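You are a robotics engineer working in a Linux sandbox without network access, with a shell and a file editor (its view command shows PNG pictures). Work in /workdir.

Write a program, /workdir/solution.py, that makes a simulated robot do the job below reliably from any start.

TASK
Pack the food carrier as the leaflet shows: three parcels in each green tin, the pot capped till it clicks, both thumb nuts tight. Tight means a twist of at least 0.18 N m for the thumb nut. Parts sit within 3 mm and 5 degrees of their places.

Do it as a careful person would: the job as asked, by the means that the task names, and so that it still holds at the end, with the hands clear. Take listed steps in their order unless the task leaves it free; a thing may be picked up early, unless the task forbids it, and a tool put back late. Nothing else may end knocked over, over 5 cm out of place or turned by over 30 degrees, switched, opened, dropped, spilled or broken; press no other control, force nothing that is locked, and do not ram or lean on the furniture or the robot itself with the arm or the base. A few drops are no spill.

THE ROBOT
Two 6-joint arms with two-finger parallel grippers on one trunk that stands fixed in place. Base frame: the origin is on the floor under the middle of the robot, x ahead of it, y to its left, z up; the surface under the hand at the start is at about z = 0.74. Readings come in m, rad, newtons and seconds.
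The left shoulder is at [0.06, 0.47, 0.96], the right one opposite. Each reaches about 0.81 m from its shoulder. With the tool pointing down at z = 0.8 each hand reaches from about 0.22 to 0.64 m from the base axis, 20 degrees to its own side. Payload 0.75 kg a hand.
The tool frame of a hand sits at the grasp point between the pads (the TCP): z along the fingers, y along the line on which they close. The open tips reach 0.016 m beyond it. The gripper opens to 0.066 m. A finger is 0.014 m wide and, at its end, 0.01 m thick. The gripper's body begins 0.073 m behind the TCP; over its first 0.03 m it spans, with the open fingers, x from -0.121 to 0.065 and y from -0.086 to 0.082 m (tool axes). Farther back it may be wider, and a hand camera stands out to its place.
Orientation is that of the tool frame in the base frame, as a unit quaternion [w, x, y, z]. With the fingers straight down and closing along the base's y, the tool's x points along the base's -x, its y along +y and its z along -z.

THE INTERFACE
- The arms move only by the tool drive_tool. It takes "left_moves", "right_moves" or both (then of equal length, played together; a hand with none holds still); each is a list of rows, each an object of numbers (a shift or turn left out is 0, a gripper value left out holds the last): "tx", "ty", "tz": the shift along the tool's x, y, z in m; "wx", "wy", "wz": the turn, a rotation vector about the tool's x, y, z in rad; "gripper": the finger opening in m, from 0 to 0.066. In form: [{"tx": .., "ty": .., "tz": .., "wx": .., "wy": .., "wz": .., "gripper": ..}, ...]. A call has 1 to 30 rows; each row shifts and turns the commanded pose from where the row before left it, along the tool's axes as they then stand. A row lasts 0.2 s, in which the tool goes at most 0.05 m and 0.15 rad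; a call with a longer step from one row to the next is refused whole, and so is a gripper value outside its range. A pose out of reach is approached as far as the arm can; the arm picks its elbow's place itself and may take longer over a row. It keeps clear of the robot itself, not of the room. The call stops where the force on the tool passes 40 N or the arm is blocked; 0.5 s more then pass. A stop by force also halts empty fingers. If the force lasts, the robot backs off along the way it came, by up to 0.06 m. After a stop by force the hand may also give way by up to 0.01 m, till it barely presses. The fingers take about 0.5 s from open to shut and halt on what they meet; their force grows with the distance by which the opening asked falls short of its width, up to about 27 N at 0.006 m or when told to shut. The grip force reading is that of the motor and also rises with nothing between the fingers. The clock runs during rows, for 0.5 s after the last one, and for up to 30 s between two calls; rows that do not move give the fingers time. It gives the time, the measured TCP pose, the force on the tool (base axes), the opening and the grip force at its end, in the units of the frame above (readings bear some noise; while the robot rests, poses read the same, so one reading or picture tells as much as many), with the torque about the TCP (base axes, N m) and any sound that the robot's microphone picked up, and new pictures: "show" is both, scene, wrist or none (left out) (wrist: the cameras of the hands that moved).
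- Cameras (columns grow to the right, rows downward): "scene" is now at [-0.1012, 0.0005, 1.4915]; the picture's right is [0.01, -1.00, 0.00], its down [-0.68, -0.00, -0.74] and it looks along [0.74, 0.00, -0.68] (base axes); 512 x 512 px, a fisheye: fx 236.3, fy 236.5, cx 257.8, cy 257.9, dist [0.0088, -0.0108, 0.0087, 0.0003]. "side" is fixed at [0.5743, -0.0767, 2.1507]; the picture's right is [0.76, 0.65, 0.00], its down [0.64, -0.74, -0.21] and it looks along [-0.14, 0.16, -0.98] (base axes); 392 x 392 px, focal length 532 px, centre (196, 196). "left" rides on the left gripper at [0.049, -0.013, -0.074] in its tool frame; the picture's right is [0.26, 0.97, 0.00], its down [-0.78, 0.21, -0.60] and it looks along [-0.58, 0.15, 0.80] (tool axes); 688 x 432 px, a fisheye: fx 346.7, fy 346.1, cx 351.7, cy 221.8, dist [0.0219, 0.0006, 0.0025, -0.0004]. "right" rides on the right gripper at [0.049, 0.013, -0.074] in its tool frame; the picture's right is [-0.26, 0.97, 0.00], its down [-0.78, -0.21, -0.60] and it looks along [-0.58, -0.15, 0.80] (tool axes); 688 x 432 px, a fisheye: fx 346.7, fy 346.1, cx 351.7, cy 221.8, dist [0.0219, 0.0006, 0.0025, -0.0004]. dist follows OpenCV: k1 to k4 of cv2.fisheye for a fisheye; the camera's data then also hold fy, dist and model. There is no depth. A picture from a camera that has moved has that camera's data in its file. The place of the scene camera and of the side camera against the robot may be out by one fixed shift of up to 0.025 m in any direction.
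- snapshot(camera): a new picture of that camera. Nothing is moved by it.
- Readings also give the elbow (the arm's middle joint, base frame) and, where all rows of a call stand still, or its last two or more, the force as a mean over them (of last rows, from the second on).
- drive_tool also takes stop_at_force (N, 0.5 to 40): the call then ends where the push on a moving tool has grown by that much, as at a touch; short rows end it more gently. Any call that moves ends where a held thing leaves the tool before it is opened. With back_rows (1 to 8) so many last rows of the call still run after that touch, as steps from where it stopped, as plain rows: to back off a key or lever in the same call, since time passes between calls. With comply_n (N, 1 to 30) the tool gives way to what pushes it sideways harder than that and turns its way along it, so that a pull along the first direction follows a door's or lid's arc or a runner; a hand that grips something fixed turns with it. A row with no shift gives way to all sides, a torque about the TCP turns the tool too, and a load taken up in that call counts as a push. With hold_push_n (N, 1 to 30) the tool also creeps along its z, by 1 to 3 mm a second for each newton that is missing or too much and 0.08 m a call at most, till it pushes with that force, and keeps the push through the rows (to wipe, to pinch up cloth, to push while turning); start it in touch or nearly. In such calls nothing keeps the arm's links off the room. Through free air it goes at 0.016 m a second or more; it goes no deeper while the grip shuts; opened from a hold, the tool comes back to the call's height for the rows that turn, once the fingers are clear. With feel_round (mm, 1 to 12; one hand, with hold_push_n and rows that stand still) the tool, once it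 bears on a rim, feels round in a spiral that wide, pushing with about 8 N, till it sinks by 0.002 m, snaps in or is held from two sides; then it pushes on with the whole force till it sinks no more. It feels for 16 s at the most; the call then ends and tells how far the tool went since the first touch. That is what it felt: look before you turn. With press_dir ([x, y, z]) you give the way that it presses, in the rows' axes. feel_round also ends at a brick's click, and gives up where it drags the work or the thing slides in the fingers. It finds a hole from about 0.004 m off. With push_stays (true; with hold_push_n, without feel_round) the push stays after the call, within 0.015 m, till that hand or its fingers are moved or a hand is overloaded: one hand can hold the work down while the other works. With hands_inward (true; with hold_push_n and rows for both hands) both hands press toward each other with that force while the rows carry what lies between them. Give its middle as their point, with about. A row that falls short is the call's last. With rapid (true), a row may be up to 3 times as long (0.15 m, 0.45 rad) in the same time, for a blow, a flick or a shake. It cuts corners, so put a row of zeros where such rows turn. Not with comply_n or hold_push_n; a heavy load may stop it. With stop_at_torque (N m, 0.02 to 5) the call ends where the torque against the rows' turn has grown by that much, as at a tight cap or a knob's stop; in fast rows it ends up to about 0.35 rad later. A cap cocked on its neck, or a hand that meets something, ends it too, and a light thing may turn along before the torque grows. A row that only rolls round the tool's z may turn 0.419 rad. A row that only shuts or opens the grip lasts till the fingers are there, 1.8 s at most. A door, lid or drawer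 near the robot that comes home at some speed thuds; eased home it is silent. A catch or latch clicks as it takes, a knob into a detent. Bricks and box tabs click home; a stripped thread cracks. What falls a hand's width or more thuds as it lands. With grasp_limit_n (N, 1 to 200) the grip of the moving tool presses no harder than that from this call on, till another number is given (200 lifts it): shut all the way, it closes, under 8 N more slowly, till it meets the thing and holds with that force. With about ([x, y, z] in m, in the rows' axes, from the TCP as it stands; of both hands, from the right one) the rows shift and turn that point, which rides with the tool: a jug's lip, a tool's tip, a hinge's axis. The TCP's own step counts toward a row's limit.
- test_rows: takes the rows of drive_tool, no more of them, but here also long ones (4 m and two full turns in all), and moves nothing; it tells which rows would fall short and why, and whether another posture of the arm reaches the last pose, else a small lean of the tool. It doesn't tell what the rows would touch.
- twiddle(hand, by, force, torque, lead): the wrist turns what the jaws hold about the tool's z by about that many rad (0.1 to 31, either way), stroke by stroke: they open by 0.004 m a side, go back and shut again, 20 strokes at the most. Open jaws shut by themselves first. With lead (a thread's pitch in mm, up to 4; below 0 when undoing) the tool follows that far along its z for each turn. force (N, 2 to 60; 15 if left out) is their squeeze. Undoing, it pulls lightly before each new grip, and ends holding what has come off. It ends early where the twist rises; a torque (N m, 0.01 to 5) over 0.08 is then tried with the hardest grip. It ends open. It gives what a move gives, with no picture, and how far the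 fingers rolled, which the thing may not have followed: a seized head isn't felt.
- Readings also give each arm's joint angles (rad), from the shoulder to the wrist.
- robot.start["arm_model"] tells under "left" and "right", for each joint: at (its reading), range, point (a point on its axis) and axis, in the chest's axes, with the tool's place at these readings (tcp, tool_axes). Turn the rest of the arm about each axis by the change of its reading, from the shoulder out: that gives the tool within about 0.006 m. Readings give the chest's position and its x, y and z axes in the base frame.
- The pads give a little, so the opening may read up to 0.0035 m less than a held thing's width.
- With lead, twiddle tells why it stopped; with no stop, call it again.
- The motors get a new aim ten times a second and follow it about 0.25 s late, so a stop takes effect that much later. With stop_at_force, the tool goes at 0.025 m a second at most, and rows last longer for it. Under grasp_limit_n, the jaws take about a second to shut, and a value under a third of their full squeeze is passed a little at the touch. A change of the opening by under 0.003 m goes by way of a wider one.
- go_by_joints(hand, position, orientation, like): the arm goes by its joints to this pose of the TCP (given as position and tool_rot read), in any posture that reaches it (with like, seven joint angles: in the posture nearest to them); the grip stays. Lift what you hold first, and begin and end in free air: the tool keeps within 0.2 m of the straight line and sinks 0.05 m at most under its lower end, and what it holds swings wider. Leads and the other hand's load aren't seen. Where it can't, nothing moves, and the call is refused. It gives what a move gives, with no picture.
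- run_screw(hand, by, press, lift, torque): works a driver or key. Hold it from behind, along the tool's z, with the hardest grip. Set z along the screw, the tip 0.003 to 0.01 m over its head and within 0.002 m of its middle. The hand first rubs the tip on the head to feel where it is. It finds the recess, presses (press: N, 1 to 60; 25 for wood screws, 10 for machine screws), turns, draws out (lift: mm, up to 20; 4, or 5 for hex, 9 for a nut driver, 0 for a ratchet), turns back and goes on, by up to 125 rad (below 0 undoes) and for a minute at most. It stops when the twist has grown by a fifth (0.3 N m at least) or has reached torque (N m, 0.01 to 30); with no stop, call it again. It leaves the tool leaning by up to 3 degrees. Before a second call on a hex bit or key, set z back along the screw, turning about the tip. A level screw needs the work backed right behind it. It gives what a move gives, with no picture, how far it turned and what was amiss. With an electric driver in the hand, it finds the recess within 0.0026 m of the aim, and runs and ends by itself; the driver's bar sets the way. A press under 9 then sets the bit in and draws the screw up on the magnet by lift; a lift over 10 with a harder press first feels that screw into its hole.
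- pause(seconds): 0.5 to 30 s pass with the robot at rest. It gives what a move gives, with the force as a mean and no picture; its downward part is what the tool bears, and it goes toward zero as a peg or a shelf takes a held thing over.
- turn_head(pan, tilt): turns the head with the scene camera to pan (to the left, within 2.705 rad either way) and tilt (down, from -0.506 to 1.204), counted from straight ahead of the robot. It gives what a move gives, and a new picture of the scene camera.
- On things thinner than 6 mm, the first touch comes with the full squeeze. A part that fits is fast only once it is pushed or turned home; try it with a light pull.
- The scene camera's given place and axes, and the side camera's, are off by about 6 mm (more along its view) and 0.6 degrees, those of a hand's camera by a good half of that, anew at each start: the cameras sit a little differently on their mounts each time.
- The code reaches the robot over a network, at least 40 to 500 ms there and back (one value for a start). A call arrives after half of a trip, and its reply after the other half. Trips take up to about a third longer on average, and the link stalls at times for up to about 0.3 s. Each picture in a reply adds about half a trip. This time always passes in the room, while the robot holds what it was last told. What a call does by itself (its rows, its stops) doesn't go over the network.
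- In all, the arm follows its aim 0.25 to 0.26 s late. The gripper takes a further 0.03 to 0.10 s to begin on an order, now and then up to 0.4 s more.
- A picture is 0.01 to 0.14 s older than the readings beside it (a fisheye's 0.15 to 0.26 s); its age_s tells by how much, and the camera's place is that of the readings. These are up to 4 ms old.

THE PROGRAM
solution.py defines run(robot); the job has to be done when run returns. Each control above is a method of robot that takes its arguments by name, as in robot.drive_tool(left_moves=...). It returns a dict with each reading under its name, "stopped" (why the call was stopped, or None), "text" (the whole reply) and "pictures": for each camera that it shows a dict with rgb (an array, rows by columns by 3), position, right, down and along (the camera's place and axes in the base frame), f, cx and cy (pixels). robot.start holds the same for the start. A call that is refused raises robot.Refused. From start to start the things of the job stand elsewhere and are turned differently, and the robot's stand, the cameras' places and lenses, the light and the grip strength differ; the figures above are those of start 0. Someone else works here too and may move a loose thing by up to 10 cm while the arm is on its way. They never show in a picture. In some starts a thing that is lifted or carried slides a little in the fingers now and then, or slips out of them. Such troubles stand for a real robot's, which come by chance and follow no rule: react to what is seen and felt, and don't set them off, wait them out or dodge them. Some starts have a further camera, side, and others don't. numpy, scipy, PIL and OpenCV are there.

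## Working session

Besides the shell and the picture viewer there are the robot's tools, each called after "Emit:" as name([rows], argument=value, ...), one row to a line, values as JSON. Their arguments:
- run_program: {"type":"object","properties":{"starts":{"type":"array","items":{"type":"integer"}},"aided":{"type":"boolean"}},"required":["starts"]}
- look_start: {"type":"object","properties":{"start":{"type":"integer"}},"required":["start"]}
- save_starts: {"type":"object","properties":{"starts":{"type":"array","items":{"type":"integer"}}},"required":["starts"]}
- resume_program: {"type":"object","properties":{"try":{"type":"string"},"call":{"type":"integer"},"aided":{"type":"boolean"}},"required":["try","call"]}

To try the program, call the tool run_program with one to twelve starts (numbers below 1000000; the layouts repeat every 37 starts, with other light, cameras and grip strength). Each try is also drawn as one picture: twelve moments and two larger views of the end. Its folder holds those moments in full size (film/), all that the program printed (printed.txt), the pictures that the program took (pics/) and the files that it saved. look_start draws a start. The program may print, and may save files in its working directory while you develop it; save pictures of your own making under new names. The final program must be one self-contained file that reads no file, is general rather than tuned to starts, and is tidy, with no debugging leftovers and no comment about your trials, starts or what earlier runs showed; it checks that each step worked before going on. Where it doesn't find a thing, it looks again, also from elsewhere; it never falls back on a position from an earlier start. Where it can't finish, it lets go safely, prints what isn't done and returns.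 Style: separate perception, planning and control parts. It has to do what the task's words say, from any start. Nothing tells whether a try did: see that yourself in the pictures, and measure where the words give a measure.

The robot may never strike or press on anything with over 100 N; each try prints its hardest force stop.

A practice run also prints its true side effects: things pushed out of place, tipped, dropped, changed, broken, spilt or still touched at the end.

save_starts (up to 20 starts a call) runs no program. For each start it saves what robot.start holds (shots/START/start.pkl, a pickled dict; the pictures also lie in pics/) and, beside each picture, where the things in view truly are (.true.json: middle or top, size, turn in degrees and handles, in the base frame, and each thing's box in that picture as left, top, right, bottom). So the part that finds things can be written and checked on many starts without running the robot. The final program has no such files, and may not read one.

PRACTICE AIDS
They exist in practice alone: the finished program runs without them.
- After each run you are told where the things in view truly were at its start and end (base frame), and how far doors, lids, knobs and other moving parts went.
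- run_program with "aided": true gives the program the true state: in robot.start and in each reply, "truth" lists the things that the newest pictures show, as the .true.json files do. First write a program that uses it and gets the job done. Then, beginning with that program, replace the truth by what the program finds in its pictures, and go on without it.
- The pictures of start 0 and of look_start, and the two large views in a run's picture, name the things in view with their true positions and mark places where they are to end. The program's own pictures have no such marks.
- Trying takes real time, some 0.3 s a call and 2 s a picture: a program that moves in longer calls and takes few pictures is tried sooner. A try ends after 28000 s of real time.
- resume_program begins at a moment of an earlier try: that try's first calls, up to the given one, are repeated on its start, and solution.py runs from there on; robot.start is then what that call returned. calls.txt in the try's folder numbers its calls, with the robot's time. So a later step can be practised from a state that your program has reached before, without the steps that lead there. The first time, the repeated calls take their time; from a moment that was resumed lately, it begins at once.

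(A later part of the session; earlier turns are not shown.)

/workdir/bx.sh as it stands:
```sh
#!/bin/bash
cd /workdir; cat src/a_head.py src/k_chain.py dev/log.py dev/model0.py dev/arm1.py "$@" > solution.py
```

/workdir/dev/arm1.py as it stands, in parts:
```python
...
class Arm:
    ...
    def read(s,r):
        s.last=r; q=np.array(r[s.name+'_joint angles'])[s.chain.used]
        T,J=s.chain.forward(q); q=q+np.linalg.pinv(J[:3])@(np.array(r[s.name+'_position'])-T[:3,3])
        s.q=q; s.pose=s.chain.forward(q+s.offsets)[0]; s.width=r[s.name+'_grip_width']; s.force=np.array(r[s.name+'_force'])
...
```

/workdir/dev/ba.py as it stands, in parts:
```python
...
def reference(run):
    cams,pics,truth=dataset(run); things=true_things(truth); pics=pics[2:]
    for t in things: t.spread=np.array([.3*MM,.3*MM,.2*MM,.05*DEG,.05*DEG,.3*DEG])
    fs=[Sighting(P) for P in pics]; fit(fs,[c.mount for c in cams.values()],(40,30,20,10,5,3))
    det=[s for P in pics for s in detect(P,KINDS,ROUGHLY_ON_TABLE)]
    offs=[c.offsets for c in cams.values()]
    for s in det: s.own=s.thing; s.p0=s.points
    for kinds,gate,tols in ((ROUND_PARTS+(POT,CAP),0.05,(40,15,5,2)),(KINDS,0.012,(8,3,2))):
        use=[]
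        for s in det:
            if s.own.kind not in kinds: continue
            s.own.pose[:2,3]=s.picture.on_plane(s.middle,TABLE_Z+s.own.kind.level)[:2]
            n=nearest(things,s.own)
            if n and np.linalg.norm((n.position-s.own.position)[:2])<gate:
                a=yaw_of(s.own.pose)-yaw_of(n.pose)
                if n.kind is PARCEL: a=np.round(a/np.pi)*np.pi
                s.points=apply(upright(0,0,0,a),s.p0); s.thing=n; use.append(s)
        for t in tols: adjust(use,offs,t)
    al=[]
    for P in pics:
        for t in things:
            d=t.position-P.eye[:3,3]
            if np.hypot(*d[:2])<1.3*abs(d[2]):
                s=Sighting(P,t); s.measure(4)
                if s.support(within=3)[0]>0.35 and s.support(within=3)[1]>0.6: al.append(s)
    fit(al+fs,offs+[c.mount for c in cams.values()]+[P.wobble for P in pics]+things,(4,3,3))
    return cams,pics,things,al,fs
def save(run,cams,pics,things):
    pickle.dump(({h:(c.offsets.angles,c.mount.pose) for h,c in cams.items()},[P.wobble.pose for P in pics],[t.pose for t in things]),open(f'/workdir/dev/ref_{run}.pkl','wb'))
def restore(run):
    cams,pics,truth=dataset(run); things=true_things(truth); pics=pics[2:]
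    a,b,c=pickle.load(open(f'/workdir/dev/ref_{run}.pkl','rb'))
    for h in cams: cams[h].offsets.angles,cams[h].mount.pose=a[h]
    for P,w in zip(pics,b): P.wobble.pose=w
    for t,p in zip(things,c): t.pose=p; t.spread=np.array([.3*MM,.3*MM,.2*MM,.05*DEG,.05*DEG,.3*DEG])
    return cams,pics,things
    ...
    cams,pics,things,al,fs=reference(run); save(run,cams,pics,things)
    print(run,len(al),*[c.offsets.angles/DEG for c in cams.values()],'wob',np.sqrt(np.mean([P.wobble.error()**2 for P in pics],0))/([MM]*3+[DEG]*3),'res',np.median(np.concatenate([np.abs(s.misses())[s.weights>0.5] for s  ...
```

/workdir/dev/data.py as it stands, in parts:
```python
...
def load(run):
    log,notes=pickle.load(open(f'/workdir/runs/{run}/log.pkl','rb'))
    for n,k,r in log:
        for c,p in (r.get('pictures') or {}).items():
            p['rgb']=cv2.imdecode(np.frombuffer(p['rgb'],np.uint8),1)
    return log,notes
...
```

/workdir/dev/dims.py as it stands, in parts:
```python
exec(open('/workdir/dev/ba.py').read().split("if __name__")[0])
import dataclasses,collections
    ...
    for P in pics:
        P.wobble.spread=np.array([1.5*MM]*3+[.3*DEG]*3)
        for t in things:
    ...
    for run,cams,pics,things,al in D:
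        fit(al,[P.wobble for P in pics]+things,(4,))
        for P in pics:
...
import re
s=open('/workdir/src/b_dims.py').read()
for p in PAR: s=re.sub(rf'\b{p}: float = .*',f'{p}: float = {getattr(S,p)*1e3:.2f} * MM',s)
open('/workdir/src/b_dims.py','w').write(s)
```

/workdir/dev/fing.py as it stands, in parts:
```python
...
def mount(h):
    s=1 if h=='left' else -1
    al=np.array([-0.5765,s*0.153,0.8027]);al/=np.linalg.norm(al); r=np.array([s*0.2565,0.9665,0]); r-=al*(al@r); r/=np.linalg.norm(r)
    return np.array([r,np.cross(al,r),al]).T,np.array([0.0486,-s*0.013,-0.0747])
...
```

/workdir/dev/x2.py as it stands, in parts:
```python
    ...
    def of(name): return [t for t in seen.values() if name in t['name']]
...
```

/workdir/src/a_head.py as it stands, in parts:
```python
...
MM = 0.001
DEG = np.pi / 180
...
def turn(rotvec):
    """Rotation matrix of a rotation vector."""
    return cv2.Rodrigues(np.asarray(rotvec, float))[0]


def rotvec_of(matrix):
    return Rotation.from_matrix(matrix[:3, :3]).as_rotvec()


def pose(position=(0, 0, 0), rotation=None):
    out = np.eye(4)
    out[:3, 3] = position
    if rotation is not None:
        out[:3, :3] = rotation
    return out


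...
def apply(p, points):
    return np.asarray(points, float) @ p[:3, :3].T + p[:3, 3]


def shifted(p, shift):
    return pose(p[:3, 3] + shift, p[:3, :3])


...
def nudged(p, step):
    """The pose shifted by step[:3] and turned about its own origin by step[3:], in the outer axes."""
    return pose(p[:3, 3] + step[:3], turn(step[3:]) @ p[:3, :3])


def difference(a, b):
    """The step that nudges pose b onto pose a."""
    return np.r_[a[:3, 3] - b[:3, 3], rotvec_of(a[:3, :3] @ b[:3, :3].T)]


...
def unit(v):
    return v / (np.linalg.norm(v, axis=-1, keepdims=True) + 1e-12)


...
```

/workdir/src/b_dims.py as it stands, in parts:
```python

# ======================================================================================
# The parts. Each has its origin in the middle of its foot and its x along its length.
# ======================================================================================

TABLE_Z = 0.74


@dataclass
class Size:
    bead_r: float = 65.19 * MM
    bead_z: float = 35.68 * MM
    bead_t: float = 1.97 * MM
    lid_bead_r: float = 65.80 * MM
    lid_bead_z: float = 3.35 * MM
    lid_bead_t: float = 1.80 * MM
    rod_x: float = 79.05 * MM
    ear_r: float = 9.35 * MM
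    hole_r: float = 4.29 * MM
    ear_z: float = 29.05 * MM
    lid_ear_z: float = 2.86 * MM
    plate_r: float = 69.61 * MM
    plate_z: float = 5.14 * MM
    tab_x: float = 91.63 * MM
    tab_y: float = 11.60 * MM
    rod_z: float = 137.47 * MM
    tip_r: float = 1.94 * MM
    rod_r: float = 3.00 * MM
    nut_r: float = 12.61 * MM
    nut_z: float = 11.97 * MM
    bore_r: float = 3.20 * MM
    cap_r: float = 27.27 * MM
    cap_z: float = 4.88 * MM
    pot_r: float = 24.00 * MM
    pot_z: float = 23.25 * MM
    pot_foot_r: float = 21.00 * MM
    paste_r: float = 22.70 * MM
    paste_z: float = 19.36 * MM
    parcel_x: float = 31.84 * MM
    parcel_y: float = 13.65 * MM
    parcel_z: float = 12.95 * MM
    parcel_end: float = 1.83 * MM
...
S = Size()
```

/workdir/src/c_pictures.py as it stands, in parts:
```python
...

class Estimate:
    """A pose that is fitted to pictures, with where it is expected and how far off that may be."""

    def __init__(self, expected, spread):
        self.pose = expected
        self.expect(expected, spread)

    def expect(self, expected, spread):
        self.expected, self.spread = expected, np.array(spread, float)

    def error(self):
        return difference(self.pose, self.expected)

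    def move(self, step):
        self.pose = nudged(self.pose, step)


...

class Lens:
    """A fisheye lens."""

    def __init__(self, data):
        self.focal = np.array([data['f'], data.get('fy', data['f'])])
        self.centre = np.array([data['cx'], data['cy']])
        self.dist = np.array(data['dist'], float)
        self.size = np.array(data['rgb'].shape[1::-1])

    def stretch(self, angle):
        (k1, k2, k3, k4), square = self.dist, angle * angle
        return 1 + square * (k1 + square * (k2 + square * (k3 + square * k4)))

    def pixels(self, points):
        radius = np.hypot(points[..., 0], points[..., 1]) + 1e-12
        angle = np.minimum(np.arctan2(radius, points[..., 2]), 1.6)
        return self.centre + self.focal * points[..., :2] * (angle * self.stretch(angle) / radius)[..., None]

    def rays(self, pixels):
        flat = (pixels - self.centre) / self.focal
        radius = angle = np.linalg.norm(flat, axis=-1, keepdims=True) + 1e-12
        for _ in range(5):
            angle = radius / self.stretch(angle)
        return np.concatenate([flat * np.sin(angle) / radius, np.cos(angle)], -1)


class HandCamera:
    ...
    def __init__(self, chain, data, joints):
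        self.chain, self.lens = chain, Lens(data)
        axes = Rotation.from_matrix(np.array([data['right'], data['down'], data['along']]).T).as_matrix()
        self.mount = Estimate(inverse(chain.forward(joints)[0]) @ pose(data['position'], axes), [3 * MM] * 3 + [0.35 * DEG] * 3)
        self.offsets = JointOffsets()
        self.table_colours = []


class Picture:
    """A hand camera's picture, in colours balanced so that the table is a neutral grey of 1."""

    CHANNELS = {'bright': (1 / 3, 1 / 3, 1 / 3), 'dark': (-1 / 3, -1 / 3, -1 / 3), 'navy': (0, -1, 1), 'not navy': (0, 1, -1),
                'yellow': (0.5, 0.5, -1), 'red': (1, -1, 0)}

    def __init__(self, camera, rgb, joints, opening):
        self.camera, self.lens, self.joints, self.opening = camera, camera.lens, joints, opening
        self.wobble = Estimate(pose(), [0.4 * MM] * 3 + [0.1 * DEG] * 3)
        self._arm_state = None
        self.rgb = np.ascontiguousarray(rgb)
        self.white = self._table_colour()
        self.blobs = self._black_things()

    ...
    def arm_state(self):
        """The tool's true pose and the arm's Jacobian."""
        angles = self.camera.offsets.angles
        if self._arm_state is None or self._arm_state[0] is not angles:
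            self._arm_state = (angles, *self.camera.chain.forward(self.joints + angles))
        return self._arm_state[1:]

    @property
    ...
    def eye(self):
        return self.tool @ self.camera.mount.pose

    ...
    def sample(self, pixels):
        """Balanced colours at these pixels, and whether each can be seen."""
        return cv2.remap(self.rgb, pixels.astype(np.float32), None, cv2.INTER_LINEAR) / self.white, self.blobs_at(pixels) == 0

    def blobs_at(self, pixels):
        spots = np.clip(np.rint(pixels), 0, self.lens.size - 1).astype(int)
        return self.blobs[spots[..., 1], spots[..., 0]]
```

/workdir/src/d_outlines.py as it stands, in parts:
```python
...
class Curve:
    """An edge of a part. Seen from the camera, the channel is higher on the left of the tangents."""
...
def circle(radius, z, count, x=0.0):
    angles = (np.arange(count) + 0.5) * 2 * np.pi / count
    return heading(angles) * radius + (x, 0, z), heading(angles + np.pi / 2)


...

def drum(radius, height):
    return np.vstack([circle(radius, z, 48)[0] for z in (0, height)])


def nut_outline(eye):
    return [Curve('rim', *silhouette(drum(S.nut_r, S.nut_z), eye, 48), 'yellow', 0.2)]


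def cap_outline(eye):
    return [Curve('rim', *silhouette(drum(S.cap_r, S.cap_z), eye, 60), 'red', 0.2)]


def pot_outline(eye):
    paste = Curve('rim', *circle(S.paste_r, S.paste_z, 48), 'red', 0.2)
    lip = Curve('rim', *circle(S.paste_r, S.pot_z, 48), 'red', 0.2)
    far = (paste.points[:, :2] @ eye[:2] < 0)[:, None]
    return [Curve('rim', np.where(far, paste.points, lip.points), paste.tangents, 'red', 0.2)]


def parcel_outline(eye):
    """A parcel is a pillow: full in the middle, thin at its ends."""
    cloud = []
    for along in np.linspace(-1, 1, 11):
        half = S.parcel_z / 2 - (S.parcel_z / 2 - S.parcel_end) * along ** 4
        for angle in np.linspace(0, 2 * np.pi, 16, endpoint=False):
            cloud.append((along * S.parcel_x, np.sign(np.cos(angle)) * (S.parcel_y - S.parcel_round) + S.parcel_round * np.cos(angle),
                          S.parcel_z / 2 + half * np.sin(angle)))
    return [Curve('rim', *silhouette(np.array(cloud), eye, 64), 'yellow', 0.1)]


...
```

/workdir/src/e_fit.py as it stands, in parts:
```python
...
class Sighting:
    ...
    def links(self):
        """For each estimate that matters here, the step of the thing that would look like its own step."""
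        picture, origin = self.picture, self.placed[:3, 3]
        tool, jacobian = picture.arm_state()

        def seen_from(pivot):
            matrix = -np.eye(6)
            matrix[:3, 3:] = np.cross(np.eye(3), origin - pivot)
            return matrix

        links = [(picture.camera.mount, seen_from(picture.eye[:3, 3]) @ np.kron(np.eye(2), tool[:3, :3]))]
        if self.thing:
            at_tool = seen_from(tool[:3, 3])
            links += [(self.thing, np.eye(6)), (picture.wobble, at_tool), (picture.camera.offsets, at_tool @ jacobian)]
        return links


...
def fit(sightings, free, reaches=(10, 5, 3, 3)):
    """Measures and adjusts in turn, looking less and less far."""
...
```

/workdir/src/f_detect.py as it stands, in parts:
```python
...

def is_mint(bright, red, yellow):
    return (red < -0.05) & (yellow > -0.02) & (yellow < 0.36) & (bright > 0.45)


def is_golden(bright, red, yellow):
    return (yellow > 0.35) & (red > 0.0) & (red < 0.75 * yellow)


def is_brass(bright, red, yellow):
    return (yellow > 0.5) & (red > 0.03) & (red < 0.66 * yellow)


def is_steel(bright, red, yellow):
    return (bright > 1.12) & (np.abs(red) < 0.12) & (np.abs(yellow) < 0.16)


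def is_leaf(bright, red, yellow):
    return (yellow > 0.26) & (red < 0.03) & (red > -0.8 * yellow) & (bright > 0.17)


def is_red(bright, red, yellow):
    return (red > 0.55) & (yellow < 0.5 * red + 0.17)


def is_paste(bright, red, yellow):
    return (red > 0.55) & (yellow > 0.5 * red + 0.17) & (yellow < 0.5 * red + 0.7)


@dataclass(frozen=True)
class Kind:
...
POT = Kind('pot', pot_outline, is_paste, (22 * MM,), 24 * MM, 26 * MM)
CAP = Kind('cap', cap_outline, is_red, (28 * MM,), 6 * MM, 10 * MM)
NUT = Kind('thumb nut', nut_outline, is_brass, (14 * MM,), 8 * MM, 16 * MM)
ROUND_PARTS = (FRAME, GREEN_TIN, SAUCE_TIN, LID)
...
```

View /workdir/v/a.png

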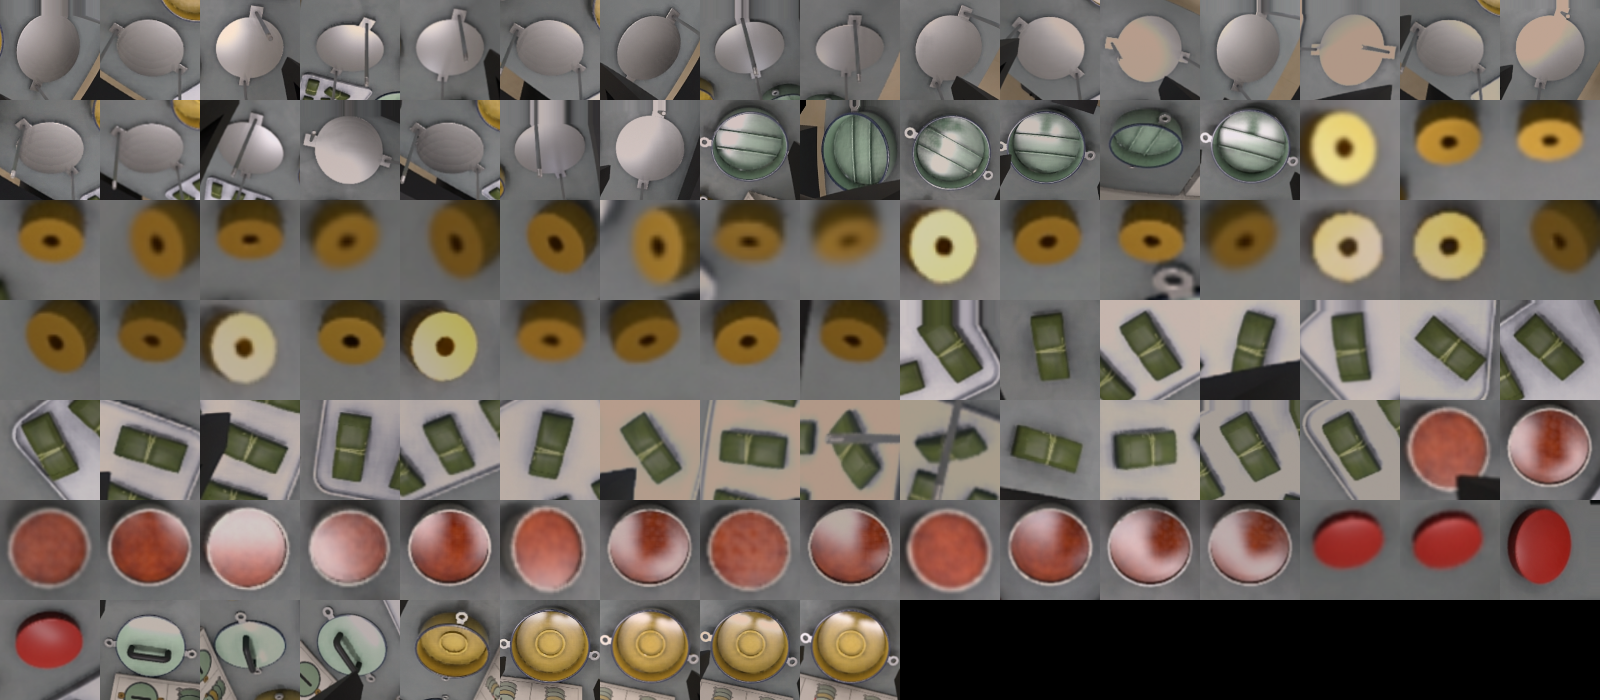

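```bash
cd /workdir; export OMP_NUM_THREADS=1 OPENBLAS_NUM_THREADS=1; python3 - <<'E'
import re
def sub(p,*pairs):
    s=open(p).read()
    for a,b in pairs:
        assert a in s,(p,a); s=s.replace(a,b)
    open(p,'w').write(s)
s=open('src/c_pictures.py').read()
i,j=s.index('class Estimate:'),s.index('class Lens:')
open('src/c_pictures.py','w').write(s[:i]+s[j:])
open('src/k_chain.py','w').write('''

# ======================================================================================
# The arms' kinematics
# ======================================================================================

class Estimate:
    """A pose that is fitted to pictures, with where it is expected and how far off that may be."""

    def __init__(self, expected, spread):
        self.pose = expected
        self.expect(expected, spread)

    def expect(self, expected, spread):
        self.expected, self.spread = expected, np.array(spread, float)

    def error(self):
        return difference(self.pose, self.expected)

    def move(self, step):
        self.pose = nudged(self.pose, step)


class JointOffsets:
    """How far the joints truly stand from their readings."""

    def __init__(self):
        self.angles, self.spread = np.zeros(6), np.array([0.8, 0.4, 0.4, 2.5, 2.0, 3.0]) * DEG

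    def error(self):
        return self.angles

    def move(self, step):
        self.angles = self.angles + step


class Chain:
    """One arm as the robot's own model has it, and how the true arm differs from that."""

    def __init__(self, model, chest):
        self.used = [j for j, axis in enumerate(model['axis']) if np.any(axis)]
        self.rest = np.array(model['at'])[self.used]
        self.limits = np.array(model['range'])[self.used]
        self.points = apply(chest, np.array(model['point'])[self.used])
        self.axes = unit(np.array(model['axis'])[self.used]) @ chest[:3, :3].T
        self.tool = chest @ pose(model['tcp'], Rotation.from_matrix(np.array(model['tool_axes']).T).as_matrix())
        self.shoulder = self.points[1]
        self.offsets = JointOffsets()
        self.base = Estimate(pose(self.shoulder), [6 * MM, 2.5 * MM, 3 * MM, 0.25 * DEG, 0.35 * DEG, 0.01 * DEG])

    def forward(self, joints):
        """The tool's pose as the robot reads it, and its Jacobian."""
        rotation, shift = np.eye(3), np.zeros(3)
        points, axes = np.empty((6, 3)), np.empty((6, 3))
        for j, angle in enumerate(joints - self.rest):
            points[j], axes[j] = rotation @ self.points[j] + shift, rotation @ self.axes[j]
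            rotation = rotation @ turn(self.axes[j] * angle)
            shift = points[j] - rotation @ self.points[j]
        tool = pose(shift, rotation) @ self.tool
        return tool, np.vstack([np.cross(axes, tool[:3, 3] - points).T, axes.T])

    def true_forward(self, joints):
        """Where the tool truly is at these readings, and its Jacobian."""
        tool, jacobian = self.forward(joints + self.offsets.angles)
        return self.base.pose @ shifted(tool, -self.shoulder), jacobian

    def solve(self, target, seed):
        """The readings near the seed at which the tool truly has this pose, or None."""
        joints = seed.copy()
        for _ in range(30):
            tool, jacobian = self.true_forward(joints)
            error = difference(target, tool)
            if np.abs(error).max() < 1e-6:
                return joints
            step = np.linalg.solve(jacobian.T @ jacobian + 1e-7 * np.eye(6), jacobian.T @ error)
            joints = joints + step * min(1.0, 0.5 / np.abs(step).max())
        return None
''')
sub('src/a_head.py',("""    return Rotation.from_matrix(matrix[:3, :3]).as_rotvec()
""","""    skew = np.array([matrix[2, 1] - matrix[1, 2], matrix[0, 2] - matrix[2, 0], matrix[1, 0] - matrix[0, 1]]) / 2
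    cosine, sine = (np.trace(matrix[:3, :3]) - 1) / 2, np.linalg.norm(skew) + 1e-15
    return skew * np.arctan2(sine, cosine) / sine if cosine > 0 else Rotation.from_matrix(matrix[:3, :3]).as_rotvec()
"""))
sub('src/c_pictures.py',("        self.offsets = JointOffsets()\n",""),
("""        angles = self.camera.offsets.angles
        if self._arm_state is None or self._arm_state[0] is not angles:
            self._arm_state = (angles, *self.camera.chain.forward(self.joints + angles))
        return self._arm_state[1:]
""","""        chain = self.camera.chain
        key = chain.offsets.angles.tobytes() + chain.base.pose.tobytes()
        if self._arm_state[0] != key:
            self._arm_state = (key, chain.true_forward(self.joints))
        return self._arm_state[1]
"""),("self._arm_state = None","self._arm_state = (None, None)"),
("[0.4 * MM] * 3 + [0.1 * DEG] * 3","[0.25 * MM] * 3 + [0.05 * DEG] * 3"),
("""        return cv2.remap(self.rgb, pixels.astype(np.float32), None, cv2.INTER_LINEAR) / self.white, self.blobs_at(pixels) == 0
""","""        colours = cv2.remap(self.rgb, pixels.astype(np.float32), None, cv2.INTER_LINEAR) / self.white
        return np.minimum(colours, 255 / self.white.max()), self.blobs_at(pixels) == 0
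"""))
sub('src/e_fit.py',("""            links += [(self.thing, np.eye(6)), (picture.wobble, at_tool), (picture.camera.offsets, at_tool @ jacobian)]
""","""            chain = picture.camera.chain
            links += [(self.thing, np.eye(6)), (picture.wobble, at_tool), (chain.offsets, at_tool @ jacobian), (chain.base, seen_from(chain.shoulder))]
"""))
s=open('src/d_outlines.py').read()
i,j=s.index('def drum('),s.index('def parcel_outline')
s=s[:i]+'''def nut_outline(eye):
    points, tangents = circle(S.bore_r, S.nut_z, 12)
    return [Curve('rim', *circle(S.nut_r, S.nut_z, 48), 'brass', 0.2), Curve('bore', points, -tangents, 'bright', 0.2, 2 * MM)]


def cap_outline(eye):
    return [Curve('rim', *circle(S.cap_r, S.cap_z, 60), 'red', 0.2)]


def pot_outline(eye):
    return [Curve('rim', *circle(S.pot_r, S.pot_z, 60), 'bright', 0.12), Curve('paste', *circle(S.paste_r, S.paste_z, 30), 'red', 0.2)]


'''+s[j:]
open('src/d_outlines.py','w').write(s)
sub('src/c_pictures.py',("'yellow': (0.5, 0.5, -1),","'yellow': (0.5, 0.5, -1), 'brass': (0.7, 0.6, -1),"))
s=open('src/f_detect.py').read()
i,j=s.index('def is_mint('),s.index('@dataclass(frozen')
s=s[:i]+'''def is_mint(bright, red, yellow):
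    return (red < -0.04) & (yellow > -0.02) & (yellow < 0.25) & (bright > 0.45)


def is_golden(bright, red, yellow):
    return (yellow > 0.3) & (red > 0.0) & (red < 0.7 * yellow)


def is_brass(bright, red, yellow):
    return (yellow > np.where(bright > 1.3, 0.13, 0.4)) & (red > -0.03) & (red < 0.66 * yellow)


def is_steel(bright, red, yellow):
    return ((bright > 1.3) | (red > 0.025)) & (bright > 0.7) & (red > -0.02) & (red < 0.12) & (np.abs(yellow) < 0.16)


def is_leaf(bright, red, yellow):
    return (yellow > 0.19) & (red < 0.03) & (red > -0.6 * yellow) & (bright > 0.17)


def is_red(bright, red, yellow):
    return (red > 0.14) & (yellow < red)


'''+s[j:]
s=s.replace("is_paste","is_red").replace("(28 * MM,), 6 * MM","(28 * MM,), 8 * MM").replace("(14 * MM,), 8 * MM","(14 * MM,), 12 * MM")
open('src/f_detect.py','w').write(s)
s=open('src/b_dims.py').read()
for p,v in dict(nut_z=16,nut_r=12.7,cap_z=10,pot_z=26,pot_r=24,paste_z=23,paste_r=22,bore_r=3).items(): s=re.sub(rf'\b{p}: float = .*',f'{p}: float = {v} * MM',s)
open('src/b_dims.py','w').write(s)
sub('dev/ba.py',("offs=[c.offsets for c in cams.values()]","offs=[x for c in cams.values() for x in (c.chain.offsets,c.chain.base)]"),("(c.offsets.angles,c.mount.pose)","(c.chain.offsets.angles,c.chain.base.pose,c.mount.pose)"),("cams[h].offsets.angles,cams[h].mount.pose=","cams[h].chain.offsets.angles,cams[h].chain.base.pose,cams[h].mount.pose="),("*[c.offsets.angles/DEG for c","*[c.chain.offsets.angles/DEG for c"),
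("    fit(al+fs,offs","    for t in (8,4): fit(al,offs,(t,))\n    fit(al+fs,offs"))
sub('dev/dims.py',("P.wobble.spread=np.array([1.5*MM]*3+[.3*DEG]*3)","P.wobble.spread=np.array([.4*MM]*3+[.1*DEG]*3)"),("fit(al,[P.wobble for P in pics]+things,(4,))","fit(al,[P.wobble for P in pics]+things+[x for c in cams.values() for x in (c.chain.offsets,c.chain.base)],(4,))"))
E
python3 dev/ba.py && python3 dev/dims.py
```

```text
009_start0 98 [ 1.43 -0.08 -0.51 -4.45  0.26 -0.76] [-0.1  -0.32 -0.09  0.5   0.98  0.93] wob [0.12 0.15 0.16 0.04 0.03 0.05] res 0.23
009_start2 85 [-0.05 -0.04 -0.01  0.04 -0.44 -2.36] [ 1.6   0.52 -0.51 -4.4  -0.28  2.53] wob [0.2  0.19 0.22 0.03 0.04 0.03] res 0.23
009_start4 86 [ 1.24 -0.12 -0.4  -3.55  1.23 -2.32] [ 0.41 -0.48 -0.13 -1.29  2.33  1.62] wob [0.22 0.17 0.23 0.04 0.04 0.05] res 0.25
009_start5 93 [-0.14  0.25 -0.04  0.8   2.61  1.39] [ 0.16  0.2  -0.05  0.06  1.18  2.52] wob [0.17 0.18 0.22 0.02 0.03 0.04] res 0.24
009_start7 108 [ 0.68  0.14  0.03 -2.24 -3.44 -4.71] [ 0.24 -0.14 -0.3  -0.7   1.5   0.99] wob [0.19 0.2  0.31 0.05 0.04 0.05] res 0.24
009_start9 89 [-0.76  0.36 -0.18  2.36 -2.32 -4.71] [-0.53 -0.08 -0.03  2.12  0.01 -0.74] wob [0.23 0.16 0.21 0.04 0.04 0.08] res 0.24
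009_start10 105 [ 0.09  0.16  0.09 -0.15 -0.5   1.2 ] [-0.72 -0.29 -0.51  2.46  0.81  1.24] wob [0.24 0.21 0.2  0.03 0.04 0.05] res 0.24
009_start13 105 [-0.35  0.01 -0.29  1.05  0.27  0.93] [ 0.75 -0.38 -0.12 -1.82 -0.53 -3.51] wob [0.18 0.26 0.25 0.04 0.03 0.08] res 0.28
009_start16 98 [-0.05 -0.25 -0.71  0.26  3.83 -3.05] [ 1.31 -0.5  -0.44 -3.65 -1.26  6.1 ] wob [0.15 0.16 0.16 0.03 0.03 0.04] res 0.25
009_start17 91 [-0.61 -0.34  0.05  2.11  0.06 -1.04] [ 0.37 -0.09 -0.04 -0.94 -1.45  4.18] wob [0.19 0.17 0.19 0.03 0.03 0.04] res 0.23
009_start19 96 [-0.76 -0.28 -0.52  2.5   1.72 -2.84] [ 0.49  0.05  0.   -1.33  0.04 -4.42] wob [0.2  0.16 0.2  0.03 0.04 0.05] res 0.23
0 0.4512848311388976
1 0.31003978026519735
2 0.25843234518724495
3 0.1956731666667489
4 0.16784779467601413
bead_r=65.16 bead_z=35.56 bead_t=1.96 lid_bead_r=65.82 lid_bead_z=3.24 lid_bead_t=1.78 rod_x=79.04 ear_r=9.37 hole_r=4.28 ear_z=28.97 lid_ear_z=2.78 plate_r=69.64 plate_z=5.39 tab_x=91.65 tab_y=11.63 rod_z=137.80 tip_r=1.96 rod_r=3.00 nut_r=13.11 nut_z=15.13 bore_r=3.41 cap_r=27.53 cap_z=8.72 pot_r=24.49 pot_z=24.88 pot_foot_r=21.00 paste_r=22.06 paste_z=22.88 parcel_x=31.85 parcel_y=13.69 parcel_z=14.29 parcel_end=2.08 parcel_round=2.65
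('cap', 'rim') 53 [0.01 0.09 1.  ] 0.09
('frame', 'rim') 128 [0.02 0.12 0.99] 0.14
('frame', 'tab') 127 [0.02 0.15 0.93] 0.16
('frame', 'tip') 92 [0.02 0.24 0.93] 0.47
('green tin', 'ear') 158 [-0.1   0.19  0.97] 0.28
('green tin', 'hole') 156 [-0.17  0.21  1.  ] 0.34
('green tin', 'rim') 169 [-0.04  0.13  1.  ] 0.14
('green tin', 'rim outside') 169 [0.02 0.15 0.94] 0.25
('lid', 'ear') 92 [0.23 0.17 1.  ] 0.15
('lid', 'hole') 91 [-0.2   0.16  1.  ] 0.26
('lid', 'rim') 93 [-0.02  0.12  0.93] 0.19
('lid', 'rim outside') 90 [-0.11  0.17  0.43] 0.41
('parcel', 'rim') 343 [-0.07  0.28  0.95] 0.36
('pot', 'paste') 45 [0.14 0.25 0.97] 0.51
('pot', 'rim') 45 [-0.17  0.13  1.  ] 0.37
('thumb nut', 'bore') 94 [-0.04  0.11  1.  ] 0.17
('thumb nut', 'rim') 99 [0.03 0.09 1.  ] 0.19
('yellow tin', 'ear') 96 [0.02 0.16 1.  ] 0.15
('yellow tin', 'hole') 95 [0.06 0.2  1.  ] 0.32
('yellow tin', 'rim') 104 [-0.03  0.11  1.  ] 0.11
('yellow tin', 'rim outside') 104 [-0.27  0.17  0.94] 0.3
```

```bash
cd /workdir; export OMP_NUM_THREADS=1 OPENBLAS_NUM_THREADS=1; cat > dev/lay.py <<'E'
exec(open('/workdir/dev/data.py').read())
import json
def layout(s):
    out=[]
    for f in glob.glob(f'/workdir/shots/{s}/pics/*.true.json'):
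        d=json.load(open(f)); d=d if isinstance(d,list) else d.get('things',d)
        for t in d:
            if not any(o['name']==t['name'] and o['centre']==t['centre'] for o in out): out.append(t)
    return out
if __name__=='__main__':
  print(open('/workdir/shots/0/pics/000_scene.true.json').read()[:300])
  for s in range(37):
    L=layout(s); of=lambda n:[t for t in L if t['name']==n]
    dl=lambda t:np.hypot(t['centre'][0]-.06,t['centre'][1]-.47); dr=lambda t:np.hypot(t['centre'][0]-.06,t['centre'][1]+.47)
    sm=[t for t in L if t['name'] in('steamed leaf parcel','chilli paste pot','pot cap','thumb nut')]
    lf=of('leaflet')
    print(s,'lid',[(round(float(dl(t)),2),round(float(dr(t)),2),int(t['yaw'])) for t in of('carrier lid')],'tins',[round(float(dl(t)),2) for t in of('ribbed tin')+of('sauce tin')+of('carrier frame')],'small',len(sm),'left ok',sum(dl(t)<.58 for t in sm),'worst',np.sort([min(dl(t),dr(t)) for t in sm])[-2:],'leaf',[(t['centre'][:2],int(t['yaw'])) for t in lf][:2])
E
python3 dev/lay.py | sed 's/np.int64//g'
```

```text
{"time_s": 0.0, "things": [{"name": "carrier frame", "centre": [0.296, 0.281, 0.809], "size": [0.184, 0.14, 0.138], "yaw": -85.0, "tilt": 0, "foot_top_z": [0.74, 0.878], "box": [147, 306, 207, 351]}, {"name": "ribbed tin", "centre": [0.272, 0.543, 0.759], "size": [0.177, 0.134, 0.038], "yaw": -92.0,
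0 lid [(0.58, 0.69, -90)] tins [0.22, 0.46, 0.43, 0.3] small 10 left ok 2 worst [0.59 0.66] leaf []
1 lid [(0.59, 0.67, -90)] tins [0.22, 0.43, 0.41, 0.27] small 10 left ok 5 worst [0.55 0.63] leaf []
2 lid [(0.72, 0.69, -90)] tins [0.34, 0.55, 0.58, 0.46] small 10 left ok 1 worst [0.59 0.67] leaf []
3 lid [(0.58, 0.66, -94)] tins [0.22, 0.44, 0.42, 0.27] small 10 left ok 4 worst [0.62 0.71] leaf []
4 lid [(0.72, 0.69, -90)] tins [0.3, 0.49, 0.57, 0.43] small 10 left ok 0 worst [0.61 0.63] leaf []
5 lid [(0.65, 0.69, -90)] tins [0.29, 0.53, 0.5, 0.35] small 10 left ok 2 worst [0.57 0.7 ] leaf []
6 lid [(0.57, 0.7, -90)] tins [0.26, 0.53, 0.44, 0.3] small 10 left ok 4 worst [0.6  0.66] leaf []
7 lid [(0.55, 0.73, -90)] tins [0.22, 0.44, 0.42, 0.25] small 10 left ok 5 worst [0.62 0.66] leaf []
8 lid [(0.68, 0.73, -86)] tins [0.33, 0.52, 0.56, 0.43] small 10 left ok 1 worst [0.61 0.67] leaf []
9 lid [(0.72, 0.62, -90)] tins [0.29, 0.53, 0.51, 0.45] small 10 left ok 0 worst [0.54 0.65] leaf []
10 lid [(0.63, 0.79, -90)] tins [0.36, 0.57, 0.52, 0.35] small 10 left ok 4 worst [0.67 0.72] leaf []
11 lid [(0.72, 0.69, -90)] tins [0.32, 0.61, 0.58, 0.44] small 10 left ok 0 worst [0.59 0.59] leaf []
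12 lid [(0.68, 0.73, -90)] tins [0.33, 0.58, 0.55, 0.41] small 10 left ok 2 worst [0.59 0.6 ] leaf []
13 lid [(0.62, 0.72, -90)] tins [0.28, 0.51, 0.47, 0.34] small 10 left ok 3 worst [0.63 0.64] leaf []
14 lid [(0.58, 0.69, -90)] tins [0.24, 0.41, 0.44, 0.29] small 10 left ok 4 worst [0.55 0.6 ] leaf []
15 lid [(0.62, 0.78, -89)] tins [0.33, 0.55, 0.51, 0.37] small 10 left ok 2 worst [0.7  0.72] leaf []
16 lid [(0.65, 0.62, -90)] tins [0.22, 0.46, 0.49, 0.34] small 10 left ok 2 worst [0.52 0.57] leaf []
17 lid [(0.65, 0.62, -90)] tins [0.23, 0.44, 0.49, 0.39] small 10 left ok 2 worst [0.54 0.58] leaf []
18 lid [(0.52, 0.76, -91)] tins [0.3, 0.46, 0.41, 0.28] small 10 left ok 6 worst [0.56 0.66] leaf []
19 lid [(0.61, 0.65, -95)] tins [0.22, 0.45, 0.44, 0.31] small 10 left ok 3 worst [0.49 0.59] leaf []
20 lid [(0.61, 0.66, -90)] tins [0.21, 0.46, 0.46, 0.33] small 10 left ok 4 worst [0.58 0.61] leaf []
21 lid [(0.62, 0.65, -90)] tins [0.26, 0.51, 0.46, 0.35] small 10 left ok 4 worst [0.55 0.59] leaf []
22 lid [(0.71, 0.62, -92)] tins [0.27, 0.48, 0.53, 0.4] small 10 left ok 1 worst [0.54 0.59] leaf []
23 lid [(0.65, 0.75, -87)] tins [0.33, 0.6, 0.53, 0.37] small 10 left ok 3 worst [0.69 0.71] leaf []
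24 lid [(0.62, 0.64, -91)] tins [0.22, 0.44, 0.45, 0.34] small 10 left ok 2 worst [0.63 0.66] leaf []
25 lid [(0.72, 0.62, -90)] tins [0.31, 0.5, 0.55, 0.42] small 10 left ok 1 worst [0.5  0.62] leaf []
26 lid [(0.62, 0.65, -90)] tins [0.21, 0.46, 0.46, 0.32] small 10 left ok 4 worst [0.52 0.54] leaf [([0.651, 0.17], -90)]
27 lid [(0.71, 0.68, -89)] tins [0.32, 0.54, 0.56, 0.42] small 10 left ok 2 worst [0.6  0.62] leaf []
28 lid [(0.72, 0.62, -90)] tins [0.28, 0.46, 0.56, 0.43] small 10 left ok 1 worst [0.6  0.62] leaf []
29 lid [(0.59, 0.74, -95)] tins [0.27, 0.47, 0.47, 0.3] small 10 left ok 4 worst [0.56 0.68] leaf []
30 lid [(0.57, 0.68, -90)] tins [0.25, 0.45, 0.44, 0.31] small 10 left ok 3 worst [0.56 0.62] leaf []
31 lid [(0.62, 0.65, -90)] tins [0.21, 0.49, 0.46, 0.33] small 10 left ok 2 worst [0.56 0.56] leaf []
32 lid [(0.72, 0.69, -90)] tins [0.31, 0.55, 0.55, 0.45] small 10 left ok 1 worst [0.63 0.69] leaf []
33 lid [(0.65, 0.68, -87)] tins [0.27, 0.43, 0.5, 0.35] small 10 left ok 3 worst [0.55 0.64] leaf []
34 lid [(0.72, 0.62, -90)] tins [0.3, 0.52, 0.54, 0.42] small 10 left ok 0 worst [0.59 0.66] leaf []
35 lid [(0.61, 0.65, -90)] tins [0.23, 0.48, 0.44, 0.3] small 10 left ok 4 worst [0.56 0.63] leaf []
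36 lid [(0.64, 0.68, -90)] tins [0.27, 0.49, 0.48, 0.34] small 10 left ok 2 worst [0.55 0.63] leaf []
```

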